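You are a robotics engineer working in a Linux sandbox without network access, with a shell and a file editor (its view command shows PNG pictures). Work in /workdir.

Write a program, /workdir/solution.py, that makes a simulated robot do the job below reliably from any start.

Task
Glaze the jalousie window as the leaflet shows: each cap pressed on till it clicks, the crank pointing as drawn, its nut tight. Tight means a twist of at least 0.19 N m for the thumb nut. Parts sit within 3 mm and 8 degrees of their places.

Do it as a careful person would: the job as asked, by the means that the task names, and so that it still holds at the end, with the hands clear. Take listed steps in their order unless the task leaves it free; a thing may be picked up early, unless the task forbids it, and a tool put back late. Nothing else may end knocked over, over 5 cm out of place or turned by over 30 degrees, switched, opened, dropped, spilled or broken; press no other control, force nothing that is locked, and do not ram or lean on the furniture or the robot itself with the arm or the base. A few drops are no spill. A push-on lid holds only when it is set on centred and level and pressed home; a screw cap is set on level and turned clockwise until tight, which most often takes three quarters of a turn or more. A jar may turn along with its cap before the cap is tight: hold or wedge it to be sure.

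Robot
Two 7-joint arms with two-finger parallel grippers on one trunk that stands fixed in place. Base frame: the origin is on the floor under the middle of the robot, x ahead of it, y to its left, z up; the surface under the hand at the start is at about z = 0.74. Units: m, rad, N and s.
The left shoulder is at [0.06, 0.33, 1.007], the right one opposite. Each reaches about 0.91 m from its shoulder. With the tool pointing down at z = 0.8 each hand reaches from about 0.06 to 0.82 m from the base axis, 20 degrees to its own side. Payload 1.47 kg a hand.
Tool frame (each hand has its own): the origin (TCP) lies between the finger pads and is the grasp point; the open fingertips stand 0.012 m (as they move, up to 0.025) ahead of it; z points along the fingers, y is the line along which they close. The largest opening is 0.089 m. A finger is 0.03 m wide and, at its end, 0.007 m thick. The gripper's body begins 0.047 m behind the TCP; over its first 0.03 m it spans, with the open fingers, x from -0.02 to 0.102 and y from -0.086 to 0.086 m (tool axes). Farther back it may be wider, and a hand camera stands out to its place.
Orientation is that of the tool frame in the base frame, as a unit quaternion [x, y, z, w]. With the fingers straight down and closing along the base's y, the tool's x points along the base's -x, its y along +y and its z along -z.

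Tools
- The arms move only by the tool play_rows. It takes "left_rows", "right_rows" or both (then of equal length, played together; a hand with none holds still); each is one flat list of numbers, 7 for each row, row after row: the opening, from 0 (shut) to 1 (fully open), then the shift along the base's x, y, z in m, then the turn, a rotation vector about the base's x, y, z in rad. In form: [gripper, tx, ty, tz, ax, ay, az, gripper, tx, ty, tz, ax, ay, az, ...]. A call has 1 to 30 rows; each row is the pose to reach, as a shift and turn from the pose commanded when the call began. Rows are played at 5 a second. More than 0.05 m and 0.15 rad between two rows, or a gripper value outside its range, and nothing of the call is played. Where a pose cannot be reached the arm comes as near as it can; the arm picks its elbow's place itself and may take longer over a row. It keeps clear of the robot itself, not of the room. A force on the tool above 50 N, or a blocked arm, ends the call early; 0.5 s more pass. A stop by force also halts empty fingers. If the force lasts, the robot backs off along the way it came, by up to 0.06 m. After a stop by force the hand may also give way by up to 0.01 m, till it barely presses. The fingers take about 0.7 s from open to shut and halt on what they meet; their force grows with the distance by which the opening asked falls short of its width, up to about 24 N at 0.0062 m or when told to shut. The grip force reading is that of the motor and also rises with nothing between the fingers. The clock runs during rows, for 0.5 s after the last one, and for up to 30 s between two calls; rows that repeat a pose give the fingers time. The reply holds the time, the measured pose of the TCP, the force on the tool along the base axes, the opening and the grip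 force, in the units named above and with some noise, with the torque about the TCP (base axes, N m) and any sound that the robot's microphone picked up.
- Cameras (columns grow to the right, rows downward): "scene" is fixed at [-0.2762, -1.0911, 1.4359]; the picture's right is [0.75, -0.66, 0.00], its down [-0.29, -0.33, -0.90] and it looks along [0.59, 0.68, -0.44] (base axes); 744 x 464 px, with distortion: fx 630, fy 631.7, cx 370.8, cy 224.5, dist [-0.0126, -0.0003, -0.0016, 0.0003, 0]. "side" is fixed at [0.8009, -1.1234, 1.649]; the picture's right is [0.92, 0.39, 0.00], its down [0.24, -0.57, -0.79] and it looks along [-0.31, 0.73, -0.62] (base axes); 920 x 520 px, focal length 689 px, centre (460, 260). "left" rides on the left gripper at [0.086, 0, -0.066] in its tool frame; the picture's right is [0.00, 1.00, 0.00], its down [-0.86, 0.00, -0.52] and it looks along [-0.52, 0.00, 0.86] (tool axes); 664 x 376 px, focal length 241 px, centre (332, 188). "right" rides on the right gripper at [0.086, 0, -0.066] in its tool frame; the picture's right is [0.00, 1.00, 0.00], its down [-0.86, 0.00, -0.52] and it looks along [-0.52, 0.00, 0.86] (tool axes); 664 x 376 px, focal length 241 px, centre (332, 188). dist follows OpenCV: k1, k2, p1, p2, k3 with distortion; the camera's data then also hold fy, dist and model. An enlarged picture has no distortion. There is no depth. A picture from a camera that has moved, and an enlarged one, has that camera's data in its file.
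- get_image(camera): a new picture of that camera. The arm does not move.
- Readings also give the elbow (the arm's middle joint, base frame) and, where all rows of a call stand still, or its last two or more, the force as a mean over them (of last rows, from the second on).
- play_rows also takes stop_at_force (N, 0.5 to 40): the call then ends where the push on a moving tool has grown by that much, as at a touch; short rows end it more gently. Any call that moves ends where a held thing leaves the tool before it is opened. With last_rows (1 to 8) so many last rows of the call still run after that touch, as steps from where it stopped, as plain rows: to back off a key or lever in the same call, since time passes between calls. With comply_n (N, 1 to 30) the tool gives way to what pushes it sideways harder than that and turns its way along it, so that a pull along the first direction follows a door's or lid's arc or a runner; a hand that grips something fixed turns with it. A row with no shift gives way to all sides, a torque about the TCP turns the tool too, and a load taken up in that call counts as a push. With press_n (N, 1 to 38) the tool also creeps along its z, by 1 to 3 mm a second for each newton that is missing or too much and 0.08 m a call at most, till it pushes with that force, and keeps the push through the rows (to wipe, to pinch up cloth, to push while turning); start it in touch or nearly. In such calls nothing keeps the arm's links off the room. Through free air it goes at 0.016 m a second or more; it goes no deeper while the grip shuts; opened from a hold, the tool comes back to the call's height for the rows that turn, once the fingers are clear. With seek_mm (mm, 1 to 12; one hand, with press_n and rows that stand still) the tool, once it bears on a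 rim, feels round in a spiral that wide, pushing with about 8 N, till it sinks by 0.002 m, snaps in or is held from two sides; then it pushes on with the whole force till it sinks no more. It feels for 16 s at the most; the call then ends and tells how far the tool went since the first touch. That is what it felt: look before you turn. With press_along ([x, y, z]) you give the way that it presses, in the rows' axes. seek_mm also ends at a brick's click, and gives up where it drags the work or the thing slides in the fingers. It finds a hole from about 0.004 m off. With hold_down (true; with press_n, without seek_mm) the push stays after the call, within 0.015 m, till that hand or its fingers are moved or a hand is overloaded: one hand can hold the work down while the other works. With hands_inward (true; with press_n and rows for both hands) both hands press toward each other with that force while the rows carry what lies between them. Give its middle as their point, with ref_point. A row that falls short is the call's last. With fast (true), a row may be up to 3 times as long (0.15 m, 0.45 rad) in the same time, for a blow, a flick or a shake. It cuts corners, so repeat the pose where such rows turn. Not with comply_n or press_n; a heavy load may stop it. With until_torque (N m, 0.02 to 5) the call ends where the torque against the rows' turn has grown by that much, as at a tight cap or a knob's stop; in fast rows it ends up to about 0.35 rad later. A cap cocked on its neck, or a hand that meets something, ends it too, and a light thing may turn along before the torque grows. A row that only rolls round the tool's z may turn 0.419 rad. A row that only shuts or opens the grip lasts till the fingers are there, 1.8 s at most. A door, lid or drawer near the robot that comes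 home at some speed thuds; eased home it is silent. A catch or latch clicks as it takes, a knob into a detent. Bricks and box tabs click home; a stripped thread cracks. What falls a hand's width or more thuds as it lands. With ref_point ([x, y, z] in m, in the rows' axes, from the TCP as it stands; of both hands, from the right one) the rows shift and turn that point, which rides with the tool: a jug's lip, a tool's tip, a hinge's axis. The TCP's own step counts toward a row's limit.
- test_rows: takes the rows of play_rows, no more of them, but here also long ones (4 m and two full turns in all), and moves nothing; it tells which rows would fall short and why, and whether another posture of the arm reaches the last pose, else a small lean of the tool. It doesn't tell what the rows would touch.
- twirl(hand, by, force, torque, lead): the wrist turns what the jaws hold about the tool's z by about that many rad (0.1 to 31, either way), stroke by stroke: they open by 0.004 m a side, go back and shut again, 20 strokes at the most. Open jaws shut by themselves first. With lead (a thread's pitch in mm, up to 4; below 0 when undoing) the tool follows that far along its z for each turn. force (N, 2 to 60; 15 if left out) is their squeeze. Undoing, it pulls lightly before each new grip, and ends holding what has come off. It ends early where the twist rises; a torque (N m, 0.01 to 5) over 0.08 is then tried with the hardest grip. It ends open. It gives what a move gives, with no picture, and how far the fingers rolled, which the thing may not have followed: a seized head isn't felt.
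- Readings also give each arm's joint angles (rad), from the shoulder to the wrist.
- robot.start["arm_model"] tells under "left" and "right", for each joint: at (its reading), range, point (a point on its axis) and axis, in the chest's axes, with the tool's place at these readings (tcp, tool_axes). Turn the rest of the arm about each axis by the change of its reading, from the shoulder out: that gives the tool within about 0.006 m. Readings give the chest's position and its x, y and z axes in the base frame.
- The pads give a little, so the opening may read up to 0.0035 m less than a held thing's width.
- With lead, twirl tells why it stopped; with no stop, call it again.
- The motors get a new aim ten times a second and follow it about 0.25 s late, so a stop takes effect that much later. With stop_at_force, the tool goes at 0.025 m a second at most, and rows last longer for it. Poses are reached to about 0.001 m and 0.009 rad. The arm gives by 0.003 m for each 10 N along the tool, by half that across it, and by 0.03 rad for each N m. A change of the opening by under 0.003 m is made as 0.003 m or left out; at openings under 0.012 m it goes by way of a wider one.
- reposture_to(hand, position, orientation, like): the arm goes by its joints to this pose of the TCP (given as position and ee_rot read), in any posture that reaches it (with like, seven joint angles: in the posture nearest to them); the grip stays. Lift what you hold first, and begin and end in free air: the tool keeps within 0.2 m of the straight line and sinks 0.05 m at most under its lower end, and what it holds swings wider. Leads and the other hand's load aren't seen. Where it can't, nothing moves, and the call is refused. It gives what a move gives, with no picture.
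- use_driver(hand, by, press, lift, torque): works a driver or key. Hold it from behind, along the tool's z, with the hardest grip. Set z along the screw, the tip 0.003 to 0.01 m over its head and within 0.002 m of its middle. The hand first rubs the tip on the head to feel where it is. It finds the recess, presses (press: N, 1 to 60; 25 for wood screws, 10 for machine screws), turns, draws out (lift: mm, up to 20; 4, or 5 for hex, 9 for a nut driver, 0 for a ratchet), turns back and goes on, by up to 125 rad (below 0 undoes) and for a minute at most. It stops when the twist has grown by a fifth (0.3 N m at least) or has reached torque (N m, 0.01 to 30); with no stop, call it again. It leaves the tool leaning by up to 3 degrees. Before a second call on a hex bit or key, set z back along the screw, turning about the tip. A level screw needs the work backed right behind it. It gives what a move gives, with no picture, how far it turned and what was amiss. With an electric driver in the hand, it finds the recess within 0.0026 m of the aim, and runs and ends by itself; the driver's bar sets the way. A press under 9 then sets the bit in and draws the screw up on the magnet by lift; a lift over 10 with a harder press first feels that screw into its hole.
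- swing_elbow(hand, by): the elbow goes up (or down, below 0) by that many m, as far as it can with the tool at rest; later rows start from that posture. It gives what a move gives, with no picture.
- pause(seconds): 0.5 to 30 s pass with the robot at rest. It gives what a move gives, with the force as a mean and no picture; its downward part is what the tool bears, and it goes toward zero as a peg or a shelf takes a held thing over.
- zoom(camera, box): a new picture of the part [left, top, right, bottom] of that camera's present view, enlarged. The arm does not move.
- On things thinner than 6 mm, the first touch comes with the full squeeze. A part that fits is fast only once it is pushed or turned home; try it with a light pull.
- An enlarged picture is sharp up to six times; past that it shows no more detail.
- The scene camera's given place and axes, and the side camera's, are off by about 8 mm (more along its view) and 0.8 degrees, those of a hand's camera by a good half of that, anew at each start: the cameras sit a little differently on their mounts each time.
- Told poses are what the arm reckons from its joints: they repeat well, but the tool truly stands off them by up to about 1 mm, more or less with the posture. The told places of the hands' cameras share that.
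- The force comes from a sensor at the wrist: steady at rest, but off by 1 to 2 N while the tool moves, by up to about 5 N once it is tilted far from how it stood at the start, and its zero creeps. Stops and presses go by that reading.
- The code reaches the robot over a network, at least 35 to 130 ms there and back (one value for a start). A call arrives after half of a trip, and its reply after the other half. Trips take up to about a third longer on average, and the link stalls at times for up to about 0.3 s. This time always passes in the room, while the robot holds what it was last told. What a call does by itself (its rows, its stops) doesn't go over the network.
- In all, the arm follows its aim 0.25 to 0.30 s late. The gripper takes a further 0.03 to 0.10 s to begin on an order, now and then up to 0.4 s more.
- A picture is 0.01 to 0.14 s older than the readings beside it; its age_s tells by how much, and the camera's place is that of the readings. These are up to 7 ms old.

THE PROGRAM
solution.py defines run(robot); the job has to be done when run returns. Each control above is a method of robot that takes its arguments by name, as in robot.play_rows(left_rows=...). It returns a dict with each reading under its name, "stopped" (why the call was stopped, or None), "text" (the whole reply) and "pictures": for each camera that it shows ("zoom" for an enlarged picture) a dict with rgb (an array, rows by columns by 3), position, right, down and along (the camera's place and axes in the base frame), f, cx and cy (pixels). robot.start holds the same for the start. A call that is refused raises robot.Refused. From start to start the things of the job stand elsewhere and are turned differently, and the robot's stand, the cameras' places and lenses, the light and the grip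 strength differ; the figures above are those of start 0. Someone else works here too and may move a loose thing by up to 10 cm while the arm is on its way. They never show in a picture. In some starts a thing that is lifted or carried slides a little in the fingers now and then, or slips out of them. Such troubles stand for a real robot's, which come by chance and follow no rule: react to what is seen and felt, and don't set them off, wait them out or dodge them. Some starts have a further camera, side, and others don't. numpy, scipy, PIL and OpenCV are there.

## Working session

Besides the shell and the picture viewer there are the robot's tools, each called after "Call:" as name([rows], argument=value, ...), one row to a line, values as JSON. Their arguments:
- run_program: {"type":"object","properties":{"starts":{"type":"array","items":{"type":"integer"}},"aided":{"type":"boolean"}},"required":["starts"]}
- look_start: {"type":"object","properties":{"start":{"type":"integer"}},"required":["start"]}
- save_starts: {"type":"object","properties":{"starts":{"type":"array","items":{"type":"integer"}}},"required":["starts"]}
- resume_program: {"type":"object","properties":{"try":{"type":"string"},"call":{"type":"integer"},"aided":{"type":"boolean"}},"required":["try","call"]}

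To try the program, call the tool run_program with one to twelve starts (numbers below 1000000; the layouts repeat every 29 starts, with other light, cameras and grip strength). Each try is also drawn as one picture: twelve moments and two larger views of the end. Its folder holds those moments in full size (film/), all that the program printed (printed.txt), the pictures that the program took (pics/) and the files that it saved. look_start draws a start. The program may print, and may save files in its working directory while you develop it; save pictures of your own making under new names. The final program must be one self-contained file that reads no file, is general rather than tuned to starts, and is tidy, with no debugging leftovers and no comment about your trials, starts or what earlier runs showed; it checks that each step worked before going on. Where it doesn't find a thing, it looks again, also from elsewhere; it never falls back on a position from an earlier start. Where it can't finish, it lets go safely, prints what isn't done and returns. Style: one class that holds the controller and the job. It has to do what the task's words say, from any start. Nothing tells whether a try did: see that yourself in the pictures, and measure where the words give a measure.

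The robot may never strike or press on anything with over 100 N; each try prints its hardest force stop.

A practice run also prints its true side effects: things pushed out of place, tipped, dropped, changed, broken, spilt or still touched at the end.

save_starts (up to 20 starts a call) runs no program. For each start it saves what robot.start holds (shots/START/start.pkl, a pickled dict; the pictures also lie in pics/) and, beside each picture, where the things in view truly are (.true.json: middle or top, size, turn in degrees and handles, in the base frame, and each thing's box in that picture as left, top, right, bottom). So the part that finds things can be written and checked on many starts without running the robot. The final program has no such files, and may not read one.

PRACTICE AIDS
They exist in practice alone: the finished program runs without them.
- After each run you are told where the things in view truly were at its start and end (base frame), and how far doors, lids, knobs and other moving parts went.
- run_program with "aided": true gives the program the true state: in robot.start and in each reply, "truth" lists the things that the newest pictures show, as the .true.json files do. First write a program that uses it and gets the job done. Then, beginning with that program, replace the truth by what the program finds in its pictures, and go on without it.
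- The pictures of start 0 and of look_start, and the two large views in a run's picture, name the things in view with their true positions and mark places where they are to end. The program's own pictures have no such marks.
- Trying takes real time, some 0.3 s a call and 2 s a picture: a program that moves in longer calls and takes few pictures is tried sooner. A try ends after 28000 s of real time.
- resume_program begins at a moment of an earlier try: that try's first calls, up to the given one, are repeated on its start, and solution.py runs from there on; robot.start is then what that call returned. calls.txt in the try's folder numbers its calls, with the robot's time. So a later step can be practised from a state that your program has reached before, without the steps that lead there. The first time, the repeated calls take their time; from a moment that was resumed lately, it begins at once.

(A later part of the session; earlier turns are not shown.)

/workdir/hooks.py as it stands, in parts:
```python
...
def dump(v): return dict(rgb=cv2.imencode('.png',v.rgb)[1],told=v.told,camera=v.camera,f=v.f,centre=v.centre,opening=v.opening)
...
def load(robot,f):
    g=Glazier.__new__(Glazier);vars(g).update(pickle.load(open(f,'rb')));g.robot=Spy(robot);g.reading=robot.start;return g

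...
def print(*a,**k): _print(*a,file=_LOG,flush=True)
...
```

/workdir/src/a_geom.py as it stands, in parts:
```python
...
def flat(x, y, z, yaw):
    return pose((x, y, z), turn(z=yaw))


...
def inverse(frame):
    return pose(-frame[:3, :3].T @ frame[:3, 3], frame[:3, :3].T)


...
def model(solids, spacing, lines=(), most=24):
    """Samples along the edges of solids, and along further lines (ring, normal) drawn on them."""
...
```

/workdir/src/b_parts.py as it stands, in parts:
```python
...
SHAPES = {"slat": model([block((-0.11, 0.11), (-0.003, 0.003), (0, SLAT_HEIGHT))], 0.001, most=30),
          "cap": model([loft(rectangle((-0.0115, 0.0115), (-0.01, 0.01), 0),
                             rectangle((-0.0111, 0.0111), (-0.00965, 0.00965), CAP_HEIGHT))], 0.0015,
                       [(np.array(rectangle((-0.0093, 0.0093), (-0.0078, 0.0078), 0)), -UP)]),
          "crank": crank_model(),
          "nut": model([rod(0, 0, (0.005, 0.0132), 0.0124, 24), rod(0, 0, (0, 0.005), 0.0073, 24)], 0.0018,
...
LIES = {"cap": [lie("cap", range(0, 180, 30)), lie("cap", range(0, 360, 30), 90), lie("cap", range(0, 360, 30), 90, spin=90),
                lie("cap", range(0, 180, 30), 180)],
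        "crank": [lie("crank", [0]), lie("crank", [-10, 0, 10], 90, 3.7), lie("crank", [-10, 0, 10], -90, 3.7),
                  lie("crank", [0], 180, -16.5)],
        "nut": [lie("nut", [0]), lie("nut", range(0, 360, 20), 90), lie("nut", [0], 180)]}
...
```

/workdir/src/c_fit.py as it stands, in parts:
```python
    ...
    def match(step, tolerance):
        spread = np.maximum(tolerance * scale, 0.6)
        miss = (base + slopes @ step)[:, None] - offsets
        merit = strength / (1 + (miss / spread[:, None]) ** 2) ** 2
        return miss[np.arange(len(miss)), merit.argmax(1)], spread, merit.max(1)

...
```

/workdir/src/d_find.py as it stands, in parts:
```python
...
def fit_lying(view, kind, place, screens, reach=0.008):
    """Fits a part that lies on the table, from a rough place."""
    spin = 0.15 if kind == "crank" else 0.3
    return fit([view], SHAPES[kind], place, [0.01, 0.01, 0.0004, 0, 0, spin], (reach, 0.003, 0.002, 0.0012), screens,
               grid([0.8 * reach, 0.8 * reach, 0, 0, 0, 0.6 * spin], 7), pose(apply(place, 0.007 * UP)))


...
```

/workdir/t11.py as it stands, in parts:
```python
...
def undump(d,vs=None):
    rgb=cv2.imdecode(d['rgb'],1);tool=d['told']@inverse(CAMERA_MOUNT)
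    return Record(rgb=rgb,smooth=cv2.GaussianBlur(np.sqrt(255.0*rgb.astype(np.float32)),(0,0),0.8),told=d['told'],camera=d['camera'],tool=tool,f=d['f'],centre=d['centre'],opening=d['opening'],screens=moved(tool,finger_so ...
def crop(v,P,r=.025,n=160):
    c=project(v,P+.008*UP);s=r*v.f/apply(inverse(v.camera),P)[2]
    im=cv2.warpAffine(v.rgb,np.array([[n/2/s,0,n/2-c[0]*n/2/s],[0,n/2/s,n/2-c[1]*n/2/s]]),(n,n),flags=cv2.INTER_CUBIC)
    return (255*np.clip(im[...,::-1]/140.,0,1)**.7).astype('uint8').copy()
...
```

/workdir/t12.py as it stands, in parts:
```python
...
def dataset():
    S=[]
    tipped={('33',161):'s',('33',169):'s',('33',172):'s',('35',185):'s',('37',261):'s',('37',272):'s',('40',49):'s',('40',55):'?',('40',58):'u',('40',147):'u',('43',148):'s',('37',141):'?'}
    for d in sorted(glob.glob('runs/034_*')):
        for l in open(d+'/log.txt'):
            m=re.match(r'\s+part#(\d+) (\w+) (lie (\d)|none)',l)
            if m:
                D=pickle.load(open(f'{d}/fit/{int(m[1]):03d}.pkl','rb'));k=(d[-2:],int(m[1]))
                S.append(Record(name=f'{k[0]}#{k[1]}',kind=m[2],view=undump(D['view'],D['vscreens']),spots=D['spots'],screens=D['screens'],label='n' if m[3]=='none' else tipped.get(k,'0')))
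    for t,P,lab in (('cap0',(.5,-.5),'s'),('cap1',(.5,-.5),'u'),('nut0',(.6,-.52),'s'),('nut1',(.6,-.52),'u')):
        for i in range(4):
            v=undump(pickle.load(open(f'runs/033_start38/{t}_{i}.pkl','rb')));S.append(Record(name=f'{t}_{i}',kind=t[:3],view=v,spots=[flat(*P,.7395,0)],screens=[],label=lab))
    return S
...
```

```bash
cd /workdir && sed -i "s/('43',148):'s',/('43',148):'s',('43',31):'s',/" t12.py && cat > t13.py <<'E'
exec(open('/workdir/t12.py').read().split("if __name__=='__main__':\n    SHAPES")[0])
R=[]
for s in dataset():
    F=[[fit_lying(s.view,s.kind,spot@flat(0,0,0,yaw)@rest.place,s.screens) for spot in s.spots for yaw in rest.yaws] for rest in LIES[s.kind]]
    R.append((s.name,s.kind,s.label,[[(f.merit,f.seen,f.place) for f in fs] for fs in F]))
pickle.dump(R,open('/tmp/R.pkl','wb'))
E
python3 t13.py; cat > t14.py <<'E'
import pickle,numpy as np
R=pickle.load(open('/tmp/R.pkl','rb'))
lab={'cap':'0ssu','nut':'0su','crank':'0ssu'}
for rel in (.4,.55,.7,.8,1):
  for bias in (0,.04,.07,.1,.13):
    bad=[]
    for name,kind,label,F in R:
        if label in 'n?': continue
        top=max(f[0] for fs in F for f in fs)
        ev=[max((m+bias*(i==0)-rel*top)*n if rel<1 else m+bias*(i==0) for m,n,_ in fs) for i,fs in enumerate(F)]
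        if lab[kind][int(np.argmax(ev))]!=label: bad.append(f'{name}:{label}>{np.argmax(ev)}')
    print(rel,bias,len(bad),' '.join(bad[:9]))
E
python3 t14.py
```

```text
0.4 0 33 33#28:0>1 33#29:0>2 33#30:0>3 35#26:0>1 35#57:0>3 37#23:0>2 37#29:0>3 37#30:0>3 37#34:0>3
0.4 0.04 17 33#28:0>1 33#29:0>2 33#30:0>3 37#30:0>3 37#62:0>2 37#65:0>1 37#86:0>2 37#90:0>1 37#92:0>3
0.4 0.07 10 33#28:0>1 33#30:0>3 37#86:0>2 40#34:0>1 41#29:0>2 41#55:0>1 cap1_0:u>0 cap1_1:u>1 nut1_0:u>0
0.4 0.1 8 33#28:0>1 40#34:0>1 41#29:0>2 cap1_0:u>0 cap1_1:u>0 nut1_0:u>0 nut1_1:u>0 nut1_2:u>0
0.4 0.13 9 33#28:0>1 40#34:0>1 41#29:0>2 43#31:s>0 cap1_0:u>0 cap1_1:u>0 nut1_0:u>0 nut1_1:u>0 nut1_2:u>0
0.55 0 28 33#28:0>1 33#29:0>2 33#30:0>3 35#26:0>1 35#57:0>1 37#23:0>2 37#30:0>3 37#34:0>3 37#46:0>3
0.55 0.04 12 33#28:0>1 33#29:0>2 33#30:0>3 37#86:0>2 37#90:0>1 40#34:0>1 41#29:0>2 41#55:0>1 cap1_0:u>0
0.55 0.07 8 33#28:0>1 40#34:0>1 41#29:0>2 cap1_0:u>0 cap1_1:u>1 nut1_0:u>0 nut1_1:u>0 nut1_2:u>0
0.55 0.1 8 33#28:0>1 40#34:0>1 41#29:0>2 cap1_0:u>0 cap1_1:u>0 nut1_0:u>0 nut1_1:u>0 nut1_2:u>0
0.55 0.13 10 33#28:0>1 40#34:0>1 41#29:0>2 43#31:s>0 cap1_0:u>0 cap1_1:u>0 nut1_0:u>0 nut1_1:u>0 nut1_2:u>0
0.7 0 18 33#28:0>1 33#29:0>2 33#30:0>3 35#26:0>1 35#57:0>1 37#46:0>3 37#62:0>2 37#65:0>1 37#86:0>2
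0.7 0.04 11 33#28:0>1 37#86:0>2 37#90:0>1 40#34:0>1 41#29:0>2 41#55:0>1 cap1_0:u>0 cap1_1:u>1 nut1_0:u>0
0.7 0.07 8 33#28:0>1 40#34:0>1 41#29:0>2 cap1_0:u>0 cap1_1:u>1 nut1_0:u>0 nut1_1:u>0 nut1_2:u>0
0.7 0.1 9 33#28:0>1 40#34:0>1 41#29:0>2 cap1_0:u>0 cap1_1:u>0 nut1_0:u>0 nut1_1:u>0 nut1_2:u>0 nut1_3:u>0
0.7 0.13 11 33#28:0>1 33#161:s>0 40#34:0>1 41#29:0>2 43#31:s>0 cap1_0:u>0 cap1_1:u>0 nut1_0:u>0 nut1_1:u>0
0.8 0 18 33#28:0>1 33#29:0>2 33#30:0>3 35#26:0>1 35#57:0>1 37#46:0>3 37#62:0>2 37#65:0>1 37#86:0>2
0.8 0.04 11 33#28:0>1 37#46:0>3 37#86:0>2 37#90:0>1 40#34:0>1 41#29:0>2 cap1_0:u>0 cap1_1:u>1 nut1_0:u>0
0.8 0.07 8 33#28:0>1 40#34:0>1 41#29:0>2 cap1_0:u>0 cap1_1:u>1 nut1_0:u>0 nut1_1:u>0 nut1_2:u>0
0.8 0.1 9 33#28:0>1 40#34:0>1 41#29:0>2 cap1_0:u>0 cap1_1:u>0 nut1_0:u>0 nut1_1:u>0 nut1_2:u>0 nut1_3:u>0
0.8 0.13 10 33#161:s>0 40#34:0>1 41#29:0>2 43#31:s>0 cap1_0:u>0 cap1_1:u>0 nut1_0:u>0 nut1_1:u>0 nut1_2:u>0
1 0 16 33#28:0>1 35#26:0>1 35#57:0>1 37#46:0>3 37#65:0>1 37#86:0>2 37#90:0>1 37#144:0>1 40#34:0>1
1 0.04 10 33#28:0>1 37#46:0>3 37#90:0>1 40#34:0>1 41#29:0>2 cap1_0:u>2 cap1_1:u>1 nut1_0:u>0 nut1_1:u>0
1 0.07 8 40#34:0>1 41#29:0>2 cap1_0:u>2 cap1_1:u>1 nut1_0:u>0 nut1_1:u>0 nut1_2:u>0 nut1_3:u>0
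1 0.1 7 41#29:0>2 cap1_0:u>0 cap1_1:u>0 nut1_0:u>0 nut1_1:u>0 nut1_2:u>0 nut1_3:u>0
1 0.13 10 33#161:s>0 41#29:0>2 43#31:s>0 cap1_0:u>0 cap1_1:u>0 cap1_2:u>0 nut1_0:u>0 nut1_1:u>0 nut1_2:u>0
```

```bash
cd /workdir && cat > t15.py <<'E'
exec(open('/workdir/t12.py').read().split("if __name__=='__main__':\n    SHAPES")[0])
def closeset():
    S=[]
    for d in sorted(glob.glob('runs/034_*')):
        kind=None
        for l in open(d+'/log.txt'):
            m=re.match(r' (take \[\d+\] \w+|drag \[\d+\] \w+) (\w+)( lie (\d))?',l)
            if m: kind,lie=m[2],m[4]
            m=re.match(r'\s+fit#(\d+) \[\d+\] fit_lying m(\S+)',l)
            if m:
                D=pickle.load(open(f'{d}/fit/{int(m[1]):03d}.pkl','rb'));P=D['place']
                rest=min(LIES[kind],key=lambda r:np.linalg.norm(r.place[2,:3]-P[2,:3]))
                S.append(Record(name=f'{d[-2:]}c{int(m[1])}',kind=kind,view=undump(D['views'][0],D['vscreens'][0]),spots=[P@inverse(rest.place)],screens=D['screens'],label='0',was=lie,merit=m[2]))
    return S
if __name__=='__main__':
    S=[s for s in closeset() if s.kind=='cap' and (s.was!='0' or float(s.merit)<.42)];ims=[]
    for s in S:
        im=crop(s.view,s.spots[0][:3,3],.024,128);cv2.putText(im,f'{s.name} {s.was} {s.merit}',(2,12),0,.4,(255,0,0));ims.append(im)
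    ims+=[0*ims[0]]*(-len(ims)%10);cv2.imwrite('v/a.png',np.vstack([np.hstack(ims[i:i+10]) for i in range(0,len(ims),10)]))
E
rm -f v/a.png; python3 t15.py
```

```text
(no output)
```

View /workdir/v/a.png

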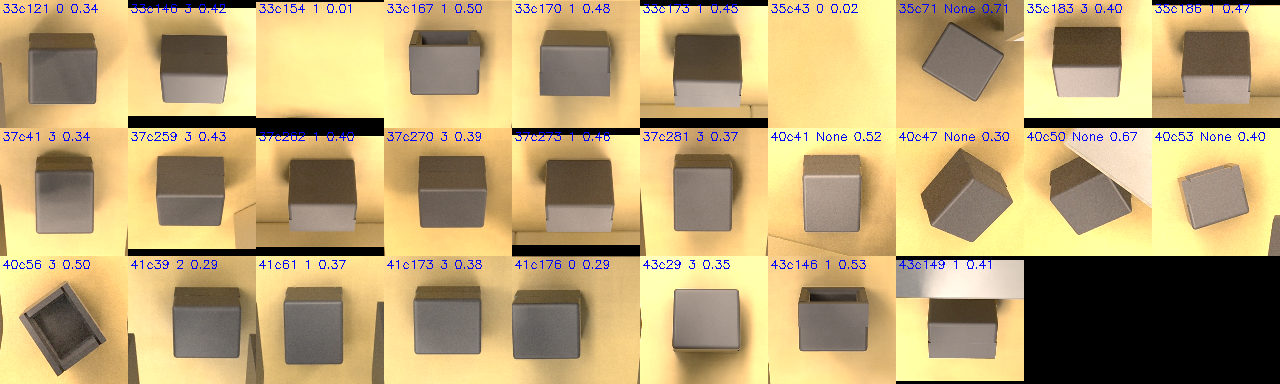

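```bash
cd /workdir && cat > t16.py <<'E'
exec(open('/workdir/t15.py').read().split("if __name__=='__main__':\n    S=[s")[0])
S=dataset()+[s for s in closeset() if float(s.merit)>.1]
for s in S:
    if s.name in '33c167 33c170 33c173 35c186 37c262 37c273 43c146 43c149 40c53'.split(): s.label='s'
    if s.name=='40c56': s.label='u'
BARE={k:model(SHAPES[k].solids,.0015 if k=='cap' else .0018) for k in('cap','nut','crank')};FULL=dict(SHAPES);SHAPES.update(BARE)
R=[]
for s in S:
    if s.kind=='crank' or s.label in 'n?': continue
    F=[[fit_lying(s.view,s.kind,spot@flat(0,0,0,yaw)@rest.place,s.screens) for spot in s.spots for yaw in rest.yaws] for rest in LIES[s.kind]]
    R.append((s,F))
pickle.dump([(s.name,[[vars(f) for f in fs] for fs in F]) for s,F in R],open('/tmp/R2.pkl','wb'))
pickle.dump([vars(s) for s,F in R],open('/tmp/S2.pkl','wb'))
E
time python3 t16.py; ls -la /tmp/S2.pkl
```

```text
-rw-r--r-- 1 agent agent 987945171 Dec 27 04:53 /tmp/S2.pkl
real	3m38.684s
user	3m36.419s
sys	0m2.318s
```

```bash
cd /workdir; ls; wc -l src/*.py; cat src/a_geom.py src/b_parts.py
```

```text
K.pkl
dev.py
dim.pkl
e1.py
e10.py
e11.py
e12.py
e2.py
e3.py
e4.py
e5.py
e6.py
e7.py
e8.py
e9.py
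fing.pkl
fitdim.py
fitfing.py
fitparts.py
full.py
hooks.py
k.pkl
lg
lib0.py
log.txt
mk.sh
mont.py
off.py
old
pics
runs
shots
sm
smoke.py
solution.py
src
start0
t1.py
t10.py
t11.py
t12.py
t13.py
t14.py
t15.py
t16.py
t2.py
t3.py
t4.py
t5.py
t6.py
t7.py
t8.py
t9.py
tri.py
truth.py
v
vis0.py
  156 src/a_geom.py
  166 src/b_parts.py
  149 src/c_fit.py
  176 src/d_find.py
  127 src/d_plan.py
  319 src/e_ctrl.py
  612 src/f_job.py
 1705 total
"""Glazes a jalousie window: slats, clip caps, crank and thumb nut, in the leaflet's order.

Everything is found by fitting solid models of the parts to the edges in the hand cameras' pictures.
The window frame also serves as the target on which both cameras are calibrated.
"""
from contextlib import suppress
from functools import lru_cache, partial
from itertools import islice, product
from types import SimpleNamespace as Record

import cv2
import numpy as np
from scipy.spatial.transform import Rotation

DEG = np.pi / 180
UP = np.array([0.0, 0.0, 1.0])


# ---------------------------------------------------------------- poses (4 x 4 matrices)

def turn(x=0.0, y=0.0, z=0.0):
    return cv2.Rodrigues(np.array([x, y, z], float))[0]


def pose(position=(0, 0, 0), axes=np.eye(3)):
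    result = np.eye(4)
    result[:3, :3], result[:3, 3] = axes, position
    return result


def shift(x=0.0, y=0.0, z=0.0):
    return pose((x, y, z))


def flat(x, y, z, yaw):
    return pose((x, y, z), turn(z=yaw))


def twist(six):
    return pose(six[:3], turn(*six[3:]))


def inverse(frame):
    return pose(-frame[:3, :3].T @ frame[:3, 3], frame[:3, :3].T)


def apply(frame, points):
    return np.asarray(points) @ frame[:3, :3].T + frame[:3, 3]


def yaw_of(frame):
    return np.arctan2(frame[1, 0], frame[0, 0])


def lean_of(frame):
    return np.arccos(min(1.0, abs(frame[2, 2])))


def wrap(angle, period=2 * np.pi):
    return (angle + period / 2) % period - period / 2


def unit(vectors):
    return vectors / np.maximum(np.linalg.norm(vectors, axis=-1, keepdims=True), 1e-12)


def rotation_between(start, goal):
    return Rotation.from_matrix(goal[:3, :3] @ start[:3, :3].T).as_rotvec()


def distance(one, other):
    return np.linalg.norm(one[:3, 3] - other[:3, 3])


def raised(frame, by):
    return shift(z=by) @ frame


# ---------------------------------------------------------------- solid models

def loft(bottom, top):
    """The convex solid between two rings of corners."""
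    bottom, top = np.array(bottom, float), np.array(top, float)
    middle = np.vstack([bottom, top]).mean(0)
    normals = np.vstack([np.cross(np.roll(bottom, -1, 0) - bottom, top - bottom),
                         np.cross(bottom[1] - bottom[0], bottom[2] - bottom[1]),
                         np.cross(top[1] - top[0], top[2] - top[1])])
    anchors = np.vstack([bottom, bottom[0], top[0]])
    normals = unit(normals) * np.sign(((anchors - middle) * normals).sum(1))[:, None]
    return Record(bottom=bottom, top=top, normals=normals, offsets=(normals * anchors).sum(1))


def rectangle(xs, ys, z):
    return [(xs[0], ys[0], z), (xs[1], ys[0], z), (xs[1], ys[1], z), (xs[0], ys[1], z)]


def circle(x, y, z, radius, corners=16, phase=0.0):
    angles = phase + 2 * np.pi * np.arange(corners) / corners
    return np.c_[x + radius * np.cos(angles), y + radius * np.sin(angles), np.full(corners, z)]


def block(xs, ys, zs):
    return loft(rectangle(xs, ys, zs[0]), rectangle(xs, ys, zs[1]))


def rod(x, y, zs, radius, corners=16, phase=0.0):
    return loft(circle(x, y, zs[0], radius, corners, phase), circle(x, y, zs[1], radius, corners, phase))


def moved(frame, solids):
    return [loft(apply(frame, s.bottom), apply(frame, s.top)) for s in solids]


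def corners_of(solids):
    return np.vstack([ring for s in solids for ring in (s.bottom, s.top)])


def depth_outside(solid, points):
    """How far each point lies outside the solid's faces (below zero inside it)."""
    return (points @ solid.normals.T - solid.offsets).max(-1)


def model(solids, spacing, lines=(), most=24):
    """Samples along the edges of solids, and along further lines (ring, normal) drawn on them."""
    edges = []
    for index, s in enumerate(solids):
        n = len(s.bottom)
        for i in range(n):
            j = (i + 1) % n
            edges += [(s.bottom[i], s.bottom[j], s.normals[i], s.normals[n], index),
                      (s.top[i], s.top[j], s.normals[i], s.normals[n + 1], index),
                      (s.bottom[j], s.top[j], s.normals[i], s.normals[j], index)]
    for ring, normal in lines:
        edges += [(a, b, normal, normal, -1) for a, b in zip(ring, np.roll(ring, -1, 0))]
    rows = []
    for a, b, left, right, index in edges:
        length = np.linalg.norm(b - a)
        count = min(most, int(length / spacing + 0.7))
        rows += [[*(a + (b - a) * (k + 0.5) / count), *(b - a) / length, *left, *right, index] for k in range(count)]
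    rows = np.array(rows)
    for index, s in enumerate(solids):
        rows = rows[(depth_outside(s, rows[:, :3]) > 1e-4) | np.isin(rows[:, 12], (index, -1))]
    left, right = rows[:, 6:9], rows[:, 9:12]
    return Record(solids=solids, points=rows[:, :3], tangents=rows[:, 3:6], left=left, right=right,
                  crease=((left * right).sum(1) < 0.6) | (rows[:, 12] < 0))


def blocked(points, eye, solids):
    """Which of the points have a solid between them and the eye."""
    hit = np.zeros(len(points), bool)
    for s in solids:
        at_point = points @ s.normals.T - s.offsets + 1.5e-4
        rate = s.normals @ eye - s.offsets + 1.5e-4 - at_point
        crossing = -at_point / np.where(abs(rate) < 1e-12, 1e-12, rate)
        hit |= np.where(rate < 0, crossing, 0).max(1, initial=0) < np.where(rate >= 0, crossing, 1).min(1, initial=1)
    return hit


# ---------------------------------------------------------------- the hand

FINGERS_DOWN = np.diag([-1.0, 1.0, -1.0])
CAMERA_MOUNT = pose((0.0864, 0.0, -0.0662), Rotation.from_matrix(
    [[0, -0.8562, -0.5167], [1, 0, 0], [0, -0.5167, 0.8562]]).as_matrix())
CAMERA_SLANT = 31.1 * DEG
WIDEST = 0.0889
SIDE = {"left": 1, "right": -1}
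OTHER = {"left": "right", "right": "left"}
UPPER_ARM, FOREARM, FOREARM_KINK, ARM_STRETCH = 0.2976, 0.3507, 12.6 * DEG, 0.640
PLAIN_POSTURE = [0.0, -0.4, 0.0, 2.25, 0.0, 0.95, 0.0]


def tip_of(opening):
    """How far the fingertips stand ahead of the TCP."""
    return 0.0115 + np.sqrt(0.055 ** 2 - (opening / 2 - 0.009) ** 2) - 0.042


def finger_solids(opening, grow=0.0):
    """Boxes round the fingers and their links, in the tool frame."""
    tip, face, solids = tip_of(opening), opening / 2, []
    swing = np.arcsin((face - 0.009) / 0.055)
    for s in (-1, 1):
        for half, inner, outer, back, front in ((0.016, 0.0, 0.007, 0.041, 0.0), (0.008, 0.007, 0.014, 0.041, 0.008),
                                                (0.018, 0.003, 0.019, 0.054, 0.038)):
            solids.append(block((-half - grow, half + grow), (s * (face + inner - grow), s * (face + outer + grow)),
                                (tip - back - grow, tip - front + grow)))
        solids.append(loft(rectangle((-0.018 - grow, 0.018 + grow), (s * 0.012, s * 0.06), -0.076),
                           rectangle((-0.018 - grow, 0.018 + grow), (s * (face + 0.003 - grow), s * (face + 0.02 + grow)),
                                     tip - 0.046)))
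        knuckle = [(0.035, -0.1), (0.035 + 0.058 * np.sin(swing + 0.47), -0.09 + 0.058 * np.cos(swing + 0.47)),
                   (0.035 + 0.063 * np.sin(swing + 0.08), -0.09 + 0.063 * np.cos(swing + 0.08)), (face + 0.014, tip - 0.04)]
        solids.append(loft(*[[(x, s * (y + grow), z + grow) for y, z in knuckle] for x in (-0.009 - grow, 0.009 + grow)]))
    return solids


HAND_BODY = [loft(rectangle((-0.023, 0.023), (-0.053, 0.053), -0.046), rectangle((-0.039, 0.039), (-0.053, 0.053), -0.145)),
             block((-0.058, -0.025), (-0.025, 0.025), (-0.125, -0.079)), block((0.068, 0.112), (-0.016, 0.016), (-0.105, -0.056)),
             block((0.03, 0.09), (-0.008, 0.008), (-0.13, -0.085)), block((-0.04, 0.04), (-0.054, 0.054), (-0.18, -0.145)),
             loft(rectangle((-0.04, 0.04), (-0.04, 0.04), -0.18), rectangle((-0.1, 0.1), (-0.1, 0.1), -0.23)),
             block((-0.1, 0.1), (-0.1, 0.1), (-0.29, -0.23))]


def finger_model(opening):
    """The pads, plates and ribs of both fingers, on which the camera's mount is calibrated."""
    tip, solids = tip_of(opening), []
    for s, (half, back, front, radius, inner, outer) in product((-1, 1), (
            (0.0147, 0.0387, 0.0008, 0.0029, 0.00014, 0.00205), (0.01616, 0.03976, 0.0002, 0.003, 0.00205, 0.00704),
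            (0.00803, 0.05, 0.0073, 0.0072, 0.00704, 0.01406))):
        corners = rectangle((radius - half, half - radius), (tip - back + radius, tip - front - radius), 0)
        ring = np.vstack([circle(x, z, 0, radius, 8, np.pi + k * np.pi / 2)[:3] for k, (x, z, _) in enumerate(corners)])
        solids.append(loft(*[ring[:, (0, 2, 1)] + (0, s * (opening / 2 + y), 0) for y in (inner, outer)]))
    return model(solids, 0.0015)


def link_solids(opening):
    """What hides the fingers' roots from the camera."""
    tip, wide = tip_of(opening), (-0.0185, 0.0185)
    return [block((-0.03, 0.03), (-0.1, 0.1), (-0.1, tip - 0.05)),
            *(loft(rectangle(wide, (s * 0.012, s * 0.028), -0.076),
                   rectangle(wide, (s * (opening / 2 + 0.003), s * (opening / 2 + 0.019)), tip - 0.048)) for s in (-1, 1))]


def upright(heading, pitch=0.0):
    """Tool axes with the camera's side toward heading and the fingers pitched toward that side."""
    return turn(z=heading - np.pi) @ turn(y=pitch) @ FINGERS_DOWN


def lean_and_spin(axes):
    """Splits tool axes into a lean from the vertical (rotation vector) and a spin about the vertical."""
    swing = np.array([axes[1, 2], -axes[0, 2], 0.0])
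    lean = unit(swing) * np.arctan2(np.linalg.norm(swing), -axes[2, 2])
    return lean, yaw_of(turn(*-lean) @ axes @ FINGERS_DOWN)


# ---------------------------------------------------------------- the parts

TABLE, TRAVEL_HEIGHT = 0.74, 0.185
WANTED = {"cap": 8, "crank": 1, "nut": 1}
VIEWPOINTS = ((0, -0.05), (0.04, -0.4), (0.17, -0.14), (-0.12, -0.2), (0, 0.12), (0, 0.03), (0.06, -0.15),
              (0.19, -0.3), (0, 0.3), (-0.13, 0.09), (0.15, 0.12))
FRAME_HALF = (0.132, 0.220)
SLOTS = 0.1653 - 0.0891 * np.arange(4)
CLIP_X, CLIP_TOP = 0.106, 0.1216
SPINDLE = np.array([-0.1051, -0.1801])
COLLAR_TOP, HEXAGON_TOP, SPINDLE_TOP = 0.0551, 0.063, 0.0808


def clip_solids(side, y):
    """One U channel with its chamfered mouth."""
    lip, back, walls = CLIP_TOP - 0.004, (side * 0.111, side * 0.1141), (side * 0.098, side * 0.111)
    across = (y - 0.0065, y + 0.0065)
    solids = [block(back, across, (0.006, lip)),
              loft(rectangle(back, across, lip), rectangle((side * 0.1126, side * 0.1138), across, CLIP_TOP))]
    for s in (-1, 1):
        wall, rim = (y + s * 0.0035, y + s * 0.0065), (y + s * 0.005, y + s * 0.0063)
        solids += [block(walls, wall, (0.006, lip)), loft(rectangle(walls, wall, lip), rectangle(walls, rim, CLIP_TOP))]
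    return solids


def bar_solids():
    solids = [block((-0.116, 0.116), (-0.220, -0.2003), (0, 0.0443)), block((-0.116, 0.116), (0.2055, 0.220), (0, 0.0443))]
    for s in (-1, 1):
        solids += [block((s * 0.116, s * 0.132), (-0.220, 0.220), (0, 0.0443)),
                   block((s * 0.1138, s * 0.1166), (-0.167, 0.180), (0.049, 0.058))]
    return solids


def spindle_solids():
    x, y = SPINDLE
    return [rod(x, y, (0.048, COLLAR_TOP), 0.012, 24), rod(x, y, (COLLAR_TOP, HEXAGON_TOP), 0.0052, 6),
            rod(x, y, (HEXAGON_TOP, SPINDLE_TOP - 0.0015), 0.003),
            loft(circle(x, y, SPINDLE_TOP - 0.0015, 0.003), circle(x, y, SPINDLE_TOP, 0.002))]


def crank_model():
    arm = np.vstack([circle(0, 0, 0, 0.012, 24, 86 * DEG)[:13], circle(0.062, 0, 0, 0.008, 16, -86 * DEG)[:9]])
    knob = [rod(0.062, 0, (0.012, 0.0178), 0.0055), rod(0.062, 0, (0.018, 0.0325), 0.0074)]
    return model([loft(arm, arm + 0.012 * UP), *knob], 0.0018, [(circle(0, 0, 0.012, 0.0056, 6, np.pi / 6), UP)])


FRAME = model(bar_solids() + spindle_solids() + [s for side in (-1, 1) for y in SLOTS for s in clip_solids(side, y)],
              0.008, most=40)
FRAME_BULK = [*bar_solids(), *spindle_solids()[:3],
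              block(SPINDLE[0] + np.array([-0.017, 0.017]), SPINDLE[1] + np.array([-0.017, 0.017]), (0, 0.048)),
              *(block((s * 0.098, s * 0.1141), (y - 0.0065, y + 0.0065), (0, CLIP_TOP)) for s in (-1, 1) for y in SLOTS),
              *(block((s * 0.132, s * 0.153), (y - 0.013, y + 0.013), (0, 0.006)) for s in (-1, 1) for y in (-0.087, 0.14))]
LEAFLET = [block((0.01 * k, 0.195), (-0.225, 0.225), (0, 0.019 * (k + 1))) for k in range(14)]
HOLDER = block((-0.095, 0.095), (-0.085, 0.085), (0, 0.04))
HOLDER_SLOTS = np.array([-0.06, -0.02, 0.02, 0.06])
SLAT_REST, SLAT_HEIGHT, CAP_HEIGHT = 0.008, 0.1, 0.0168

# Each part has its origin in the middle of its underside (the crank's under its hole) and x along its length.
SHAPES = {"slat": model([block((-0.11, 0.11), (-0.003, 0.003), (0, SLAT_HEIGHT))], 0.001, most=30),
          "cap": model([loft(rectangle((-0.0115, 0.0115), (-0.01, 0.01), 0),
                             rectangle((-0.0111, 0.0111), (-0.00965, 0.00965), CAP_HEIGHT))], 0.0015,
                       [(np.array(rectangle((-0.0093, 0.0093), (-0.0078, 0.0078), 0)), -UP)]),
          "crank": crank_model(),
          "nut": model([rod(0, 0, (0.005, 0.0132), 0.0124, 24), rod(0, 0, (0, 0.005), 0.0073, 24)], 0.0018,
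                       [(circle(0, 0, 0.0138, 0.0034, 24), UP), (circle(0, 0, 0, 0.0036, 24), -UP)])}
CLIPS = {side: model(clip_solids(side, 0), 0.001, most=16) for side in (-1, 1)}
STEM = model(spindle_solids(), 0.001)


def lie(kind, yaws, roll=0, slope=0, spin=0):
    """One way for a part to rest on the table (angles in degrees), and the yaws at which to look for it."""
    axes = turn(y=slope * DEG) @ turn(x=roll * DEG) @ turn(z=spin * DEG)
    lowest = (corners_of(SHAPES[kind].solids) @ axes.T)[:, 2].min()
    return Record(place=pose((*-0.007 * axes[:2, 2], -lowest), axes), yaws=np.array(yaws) * DEG)


# The first lie of each part is upright; the others are those of a part that has fallen.
LIES = {"cap": [lie("cap", range(0, 180, 30)), lie("cap", range(0, 360, 30), 90), lie("cap", range(0, 360, 30), 90, spin=90),
                lie("cap", range(0, 180, 30), 180)],
        "crank": [lie("crank", [0]), lie("crank", [-10, 0, 10], 90, 3.7), lie("crank", [-10, 0, 10], -90, 3.7),
                  lie("crank", [0], 180, -16.5)],
        "nut": [lie("nut", [0]), lie("nut", range(0, 360, 20), 90), lie("nut", [0], 180)]}

# The leaflet: the slats' colours from the left, the far caps before the near ones, and where the crank points.
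SLAT_COLOURS = ("green", "green", "frosted", "frosted")
CAP_SIDES = (1, -1)
CRANK_YAW = -30 * DEG
SLAT_SEAT, CAP_SEAT, CRANK_SEAT, NUT_SEAT = 0.014, 0.114, 0.0565, 0.0688
THREAD_PITCH, NUT_TIGHT, NUT_AIM = 0.001, 0.19, 0.26
```

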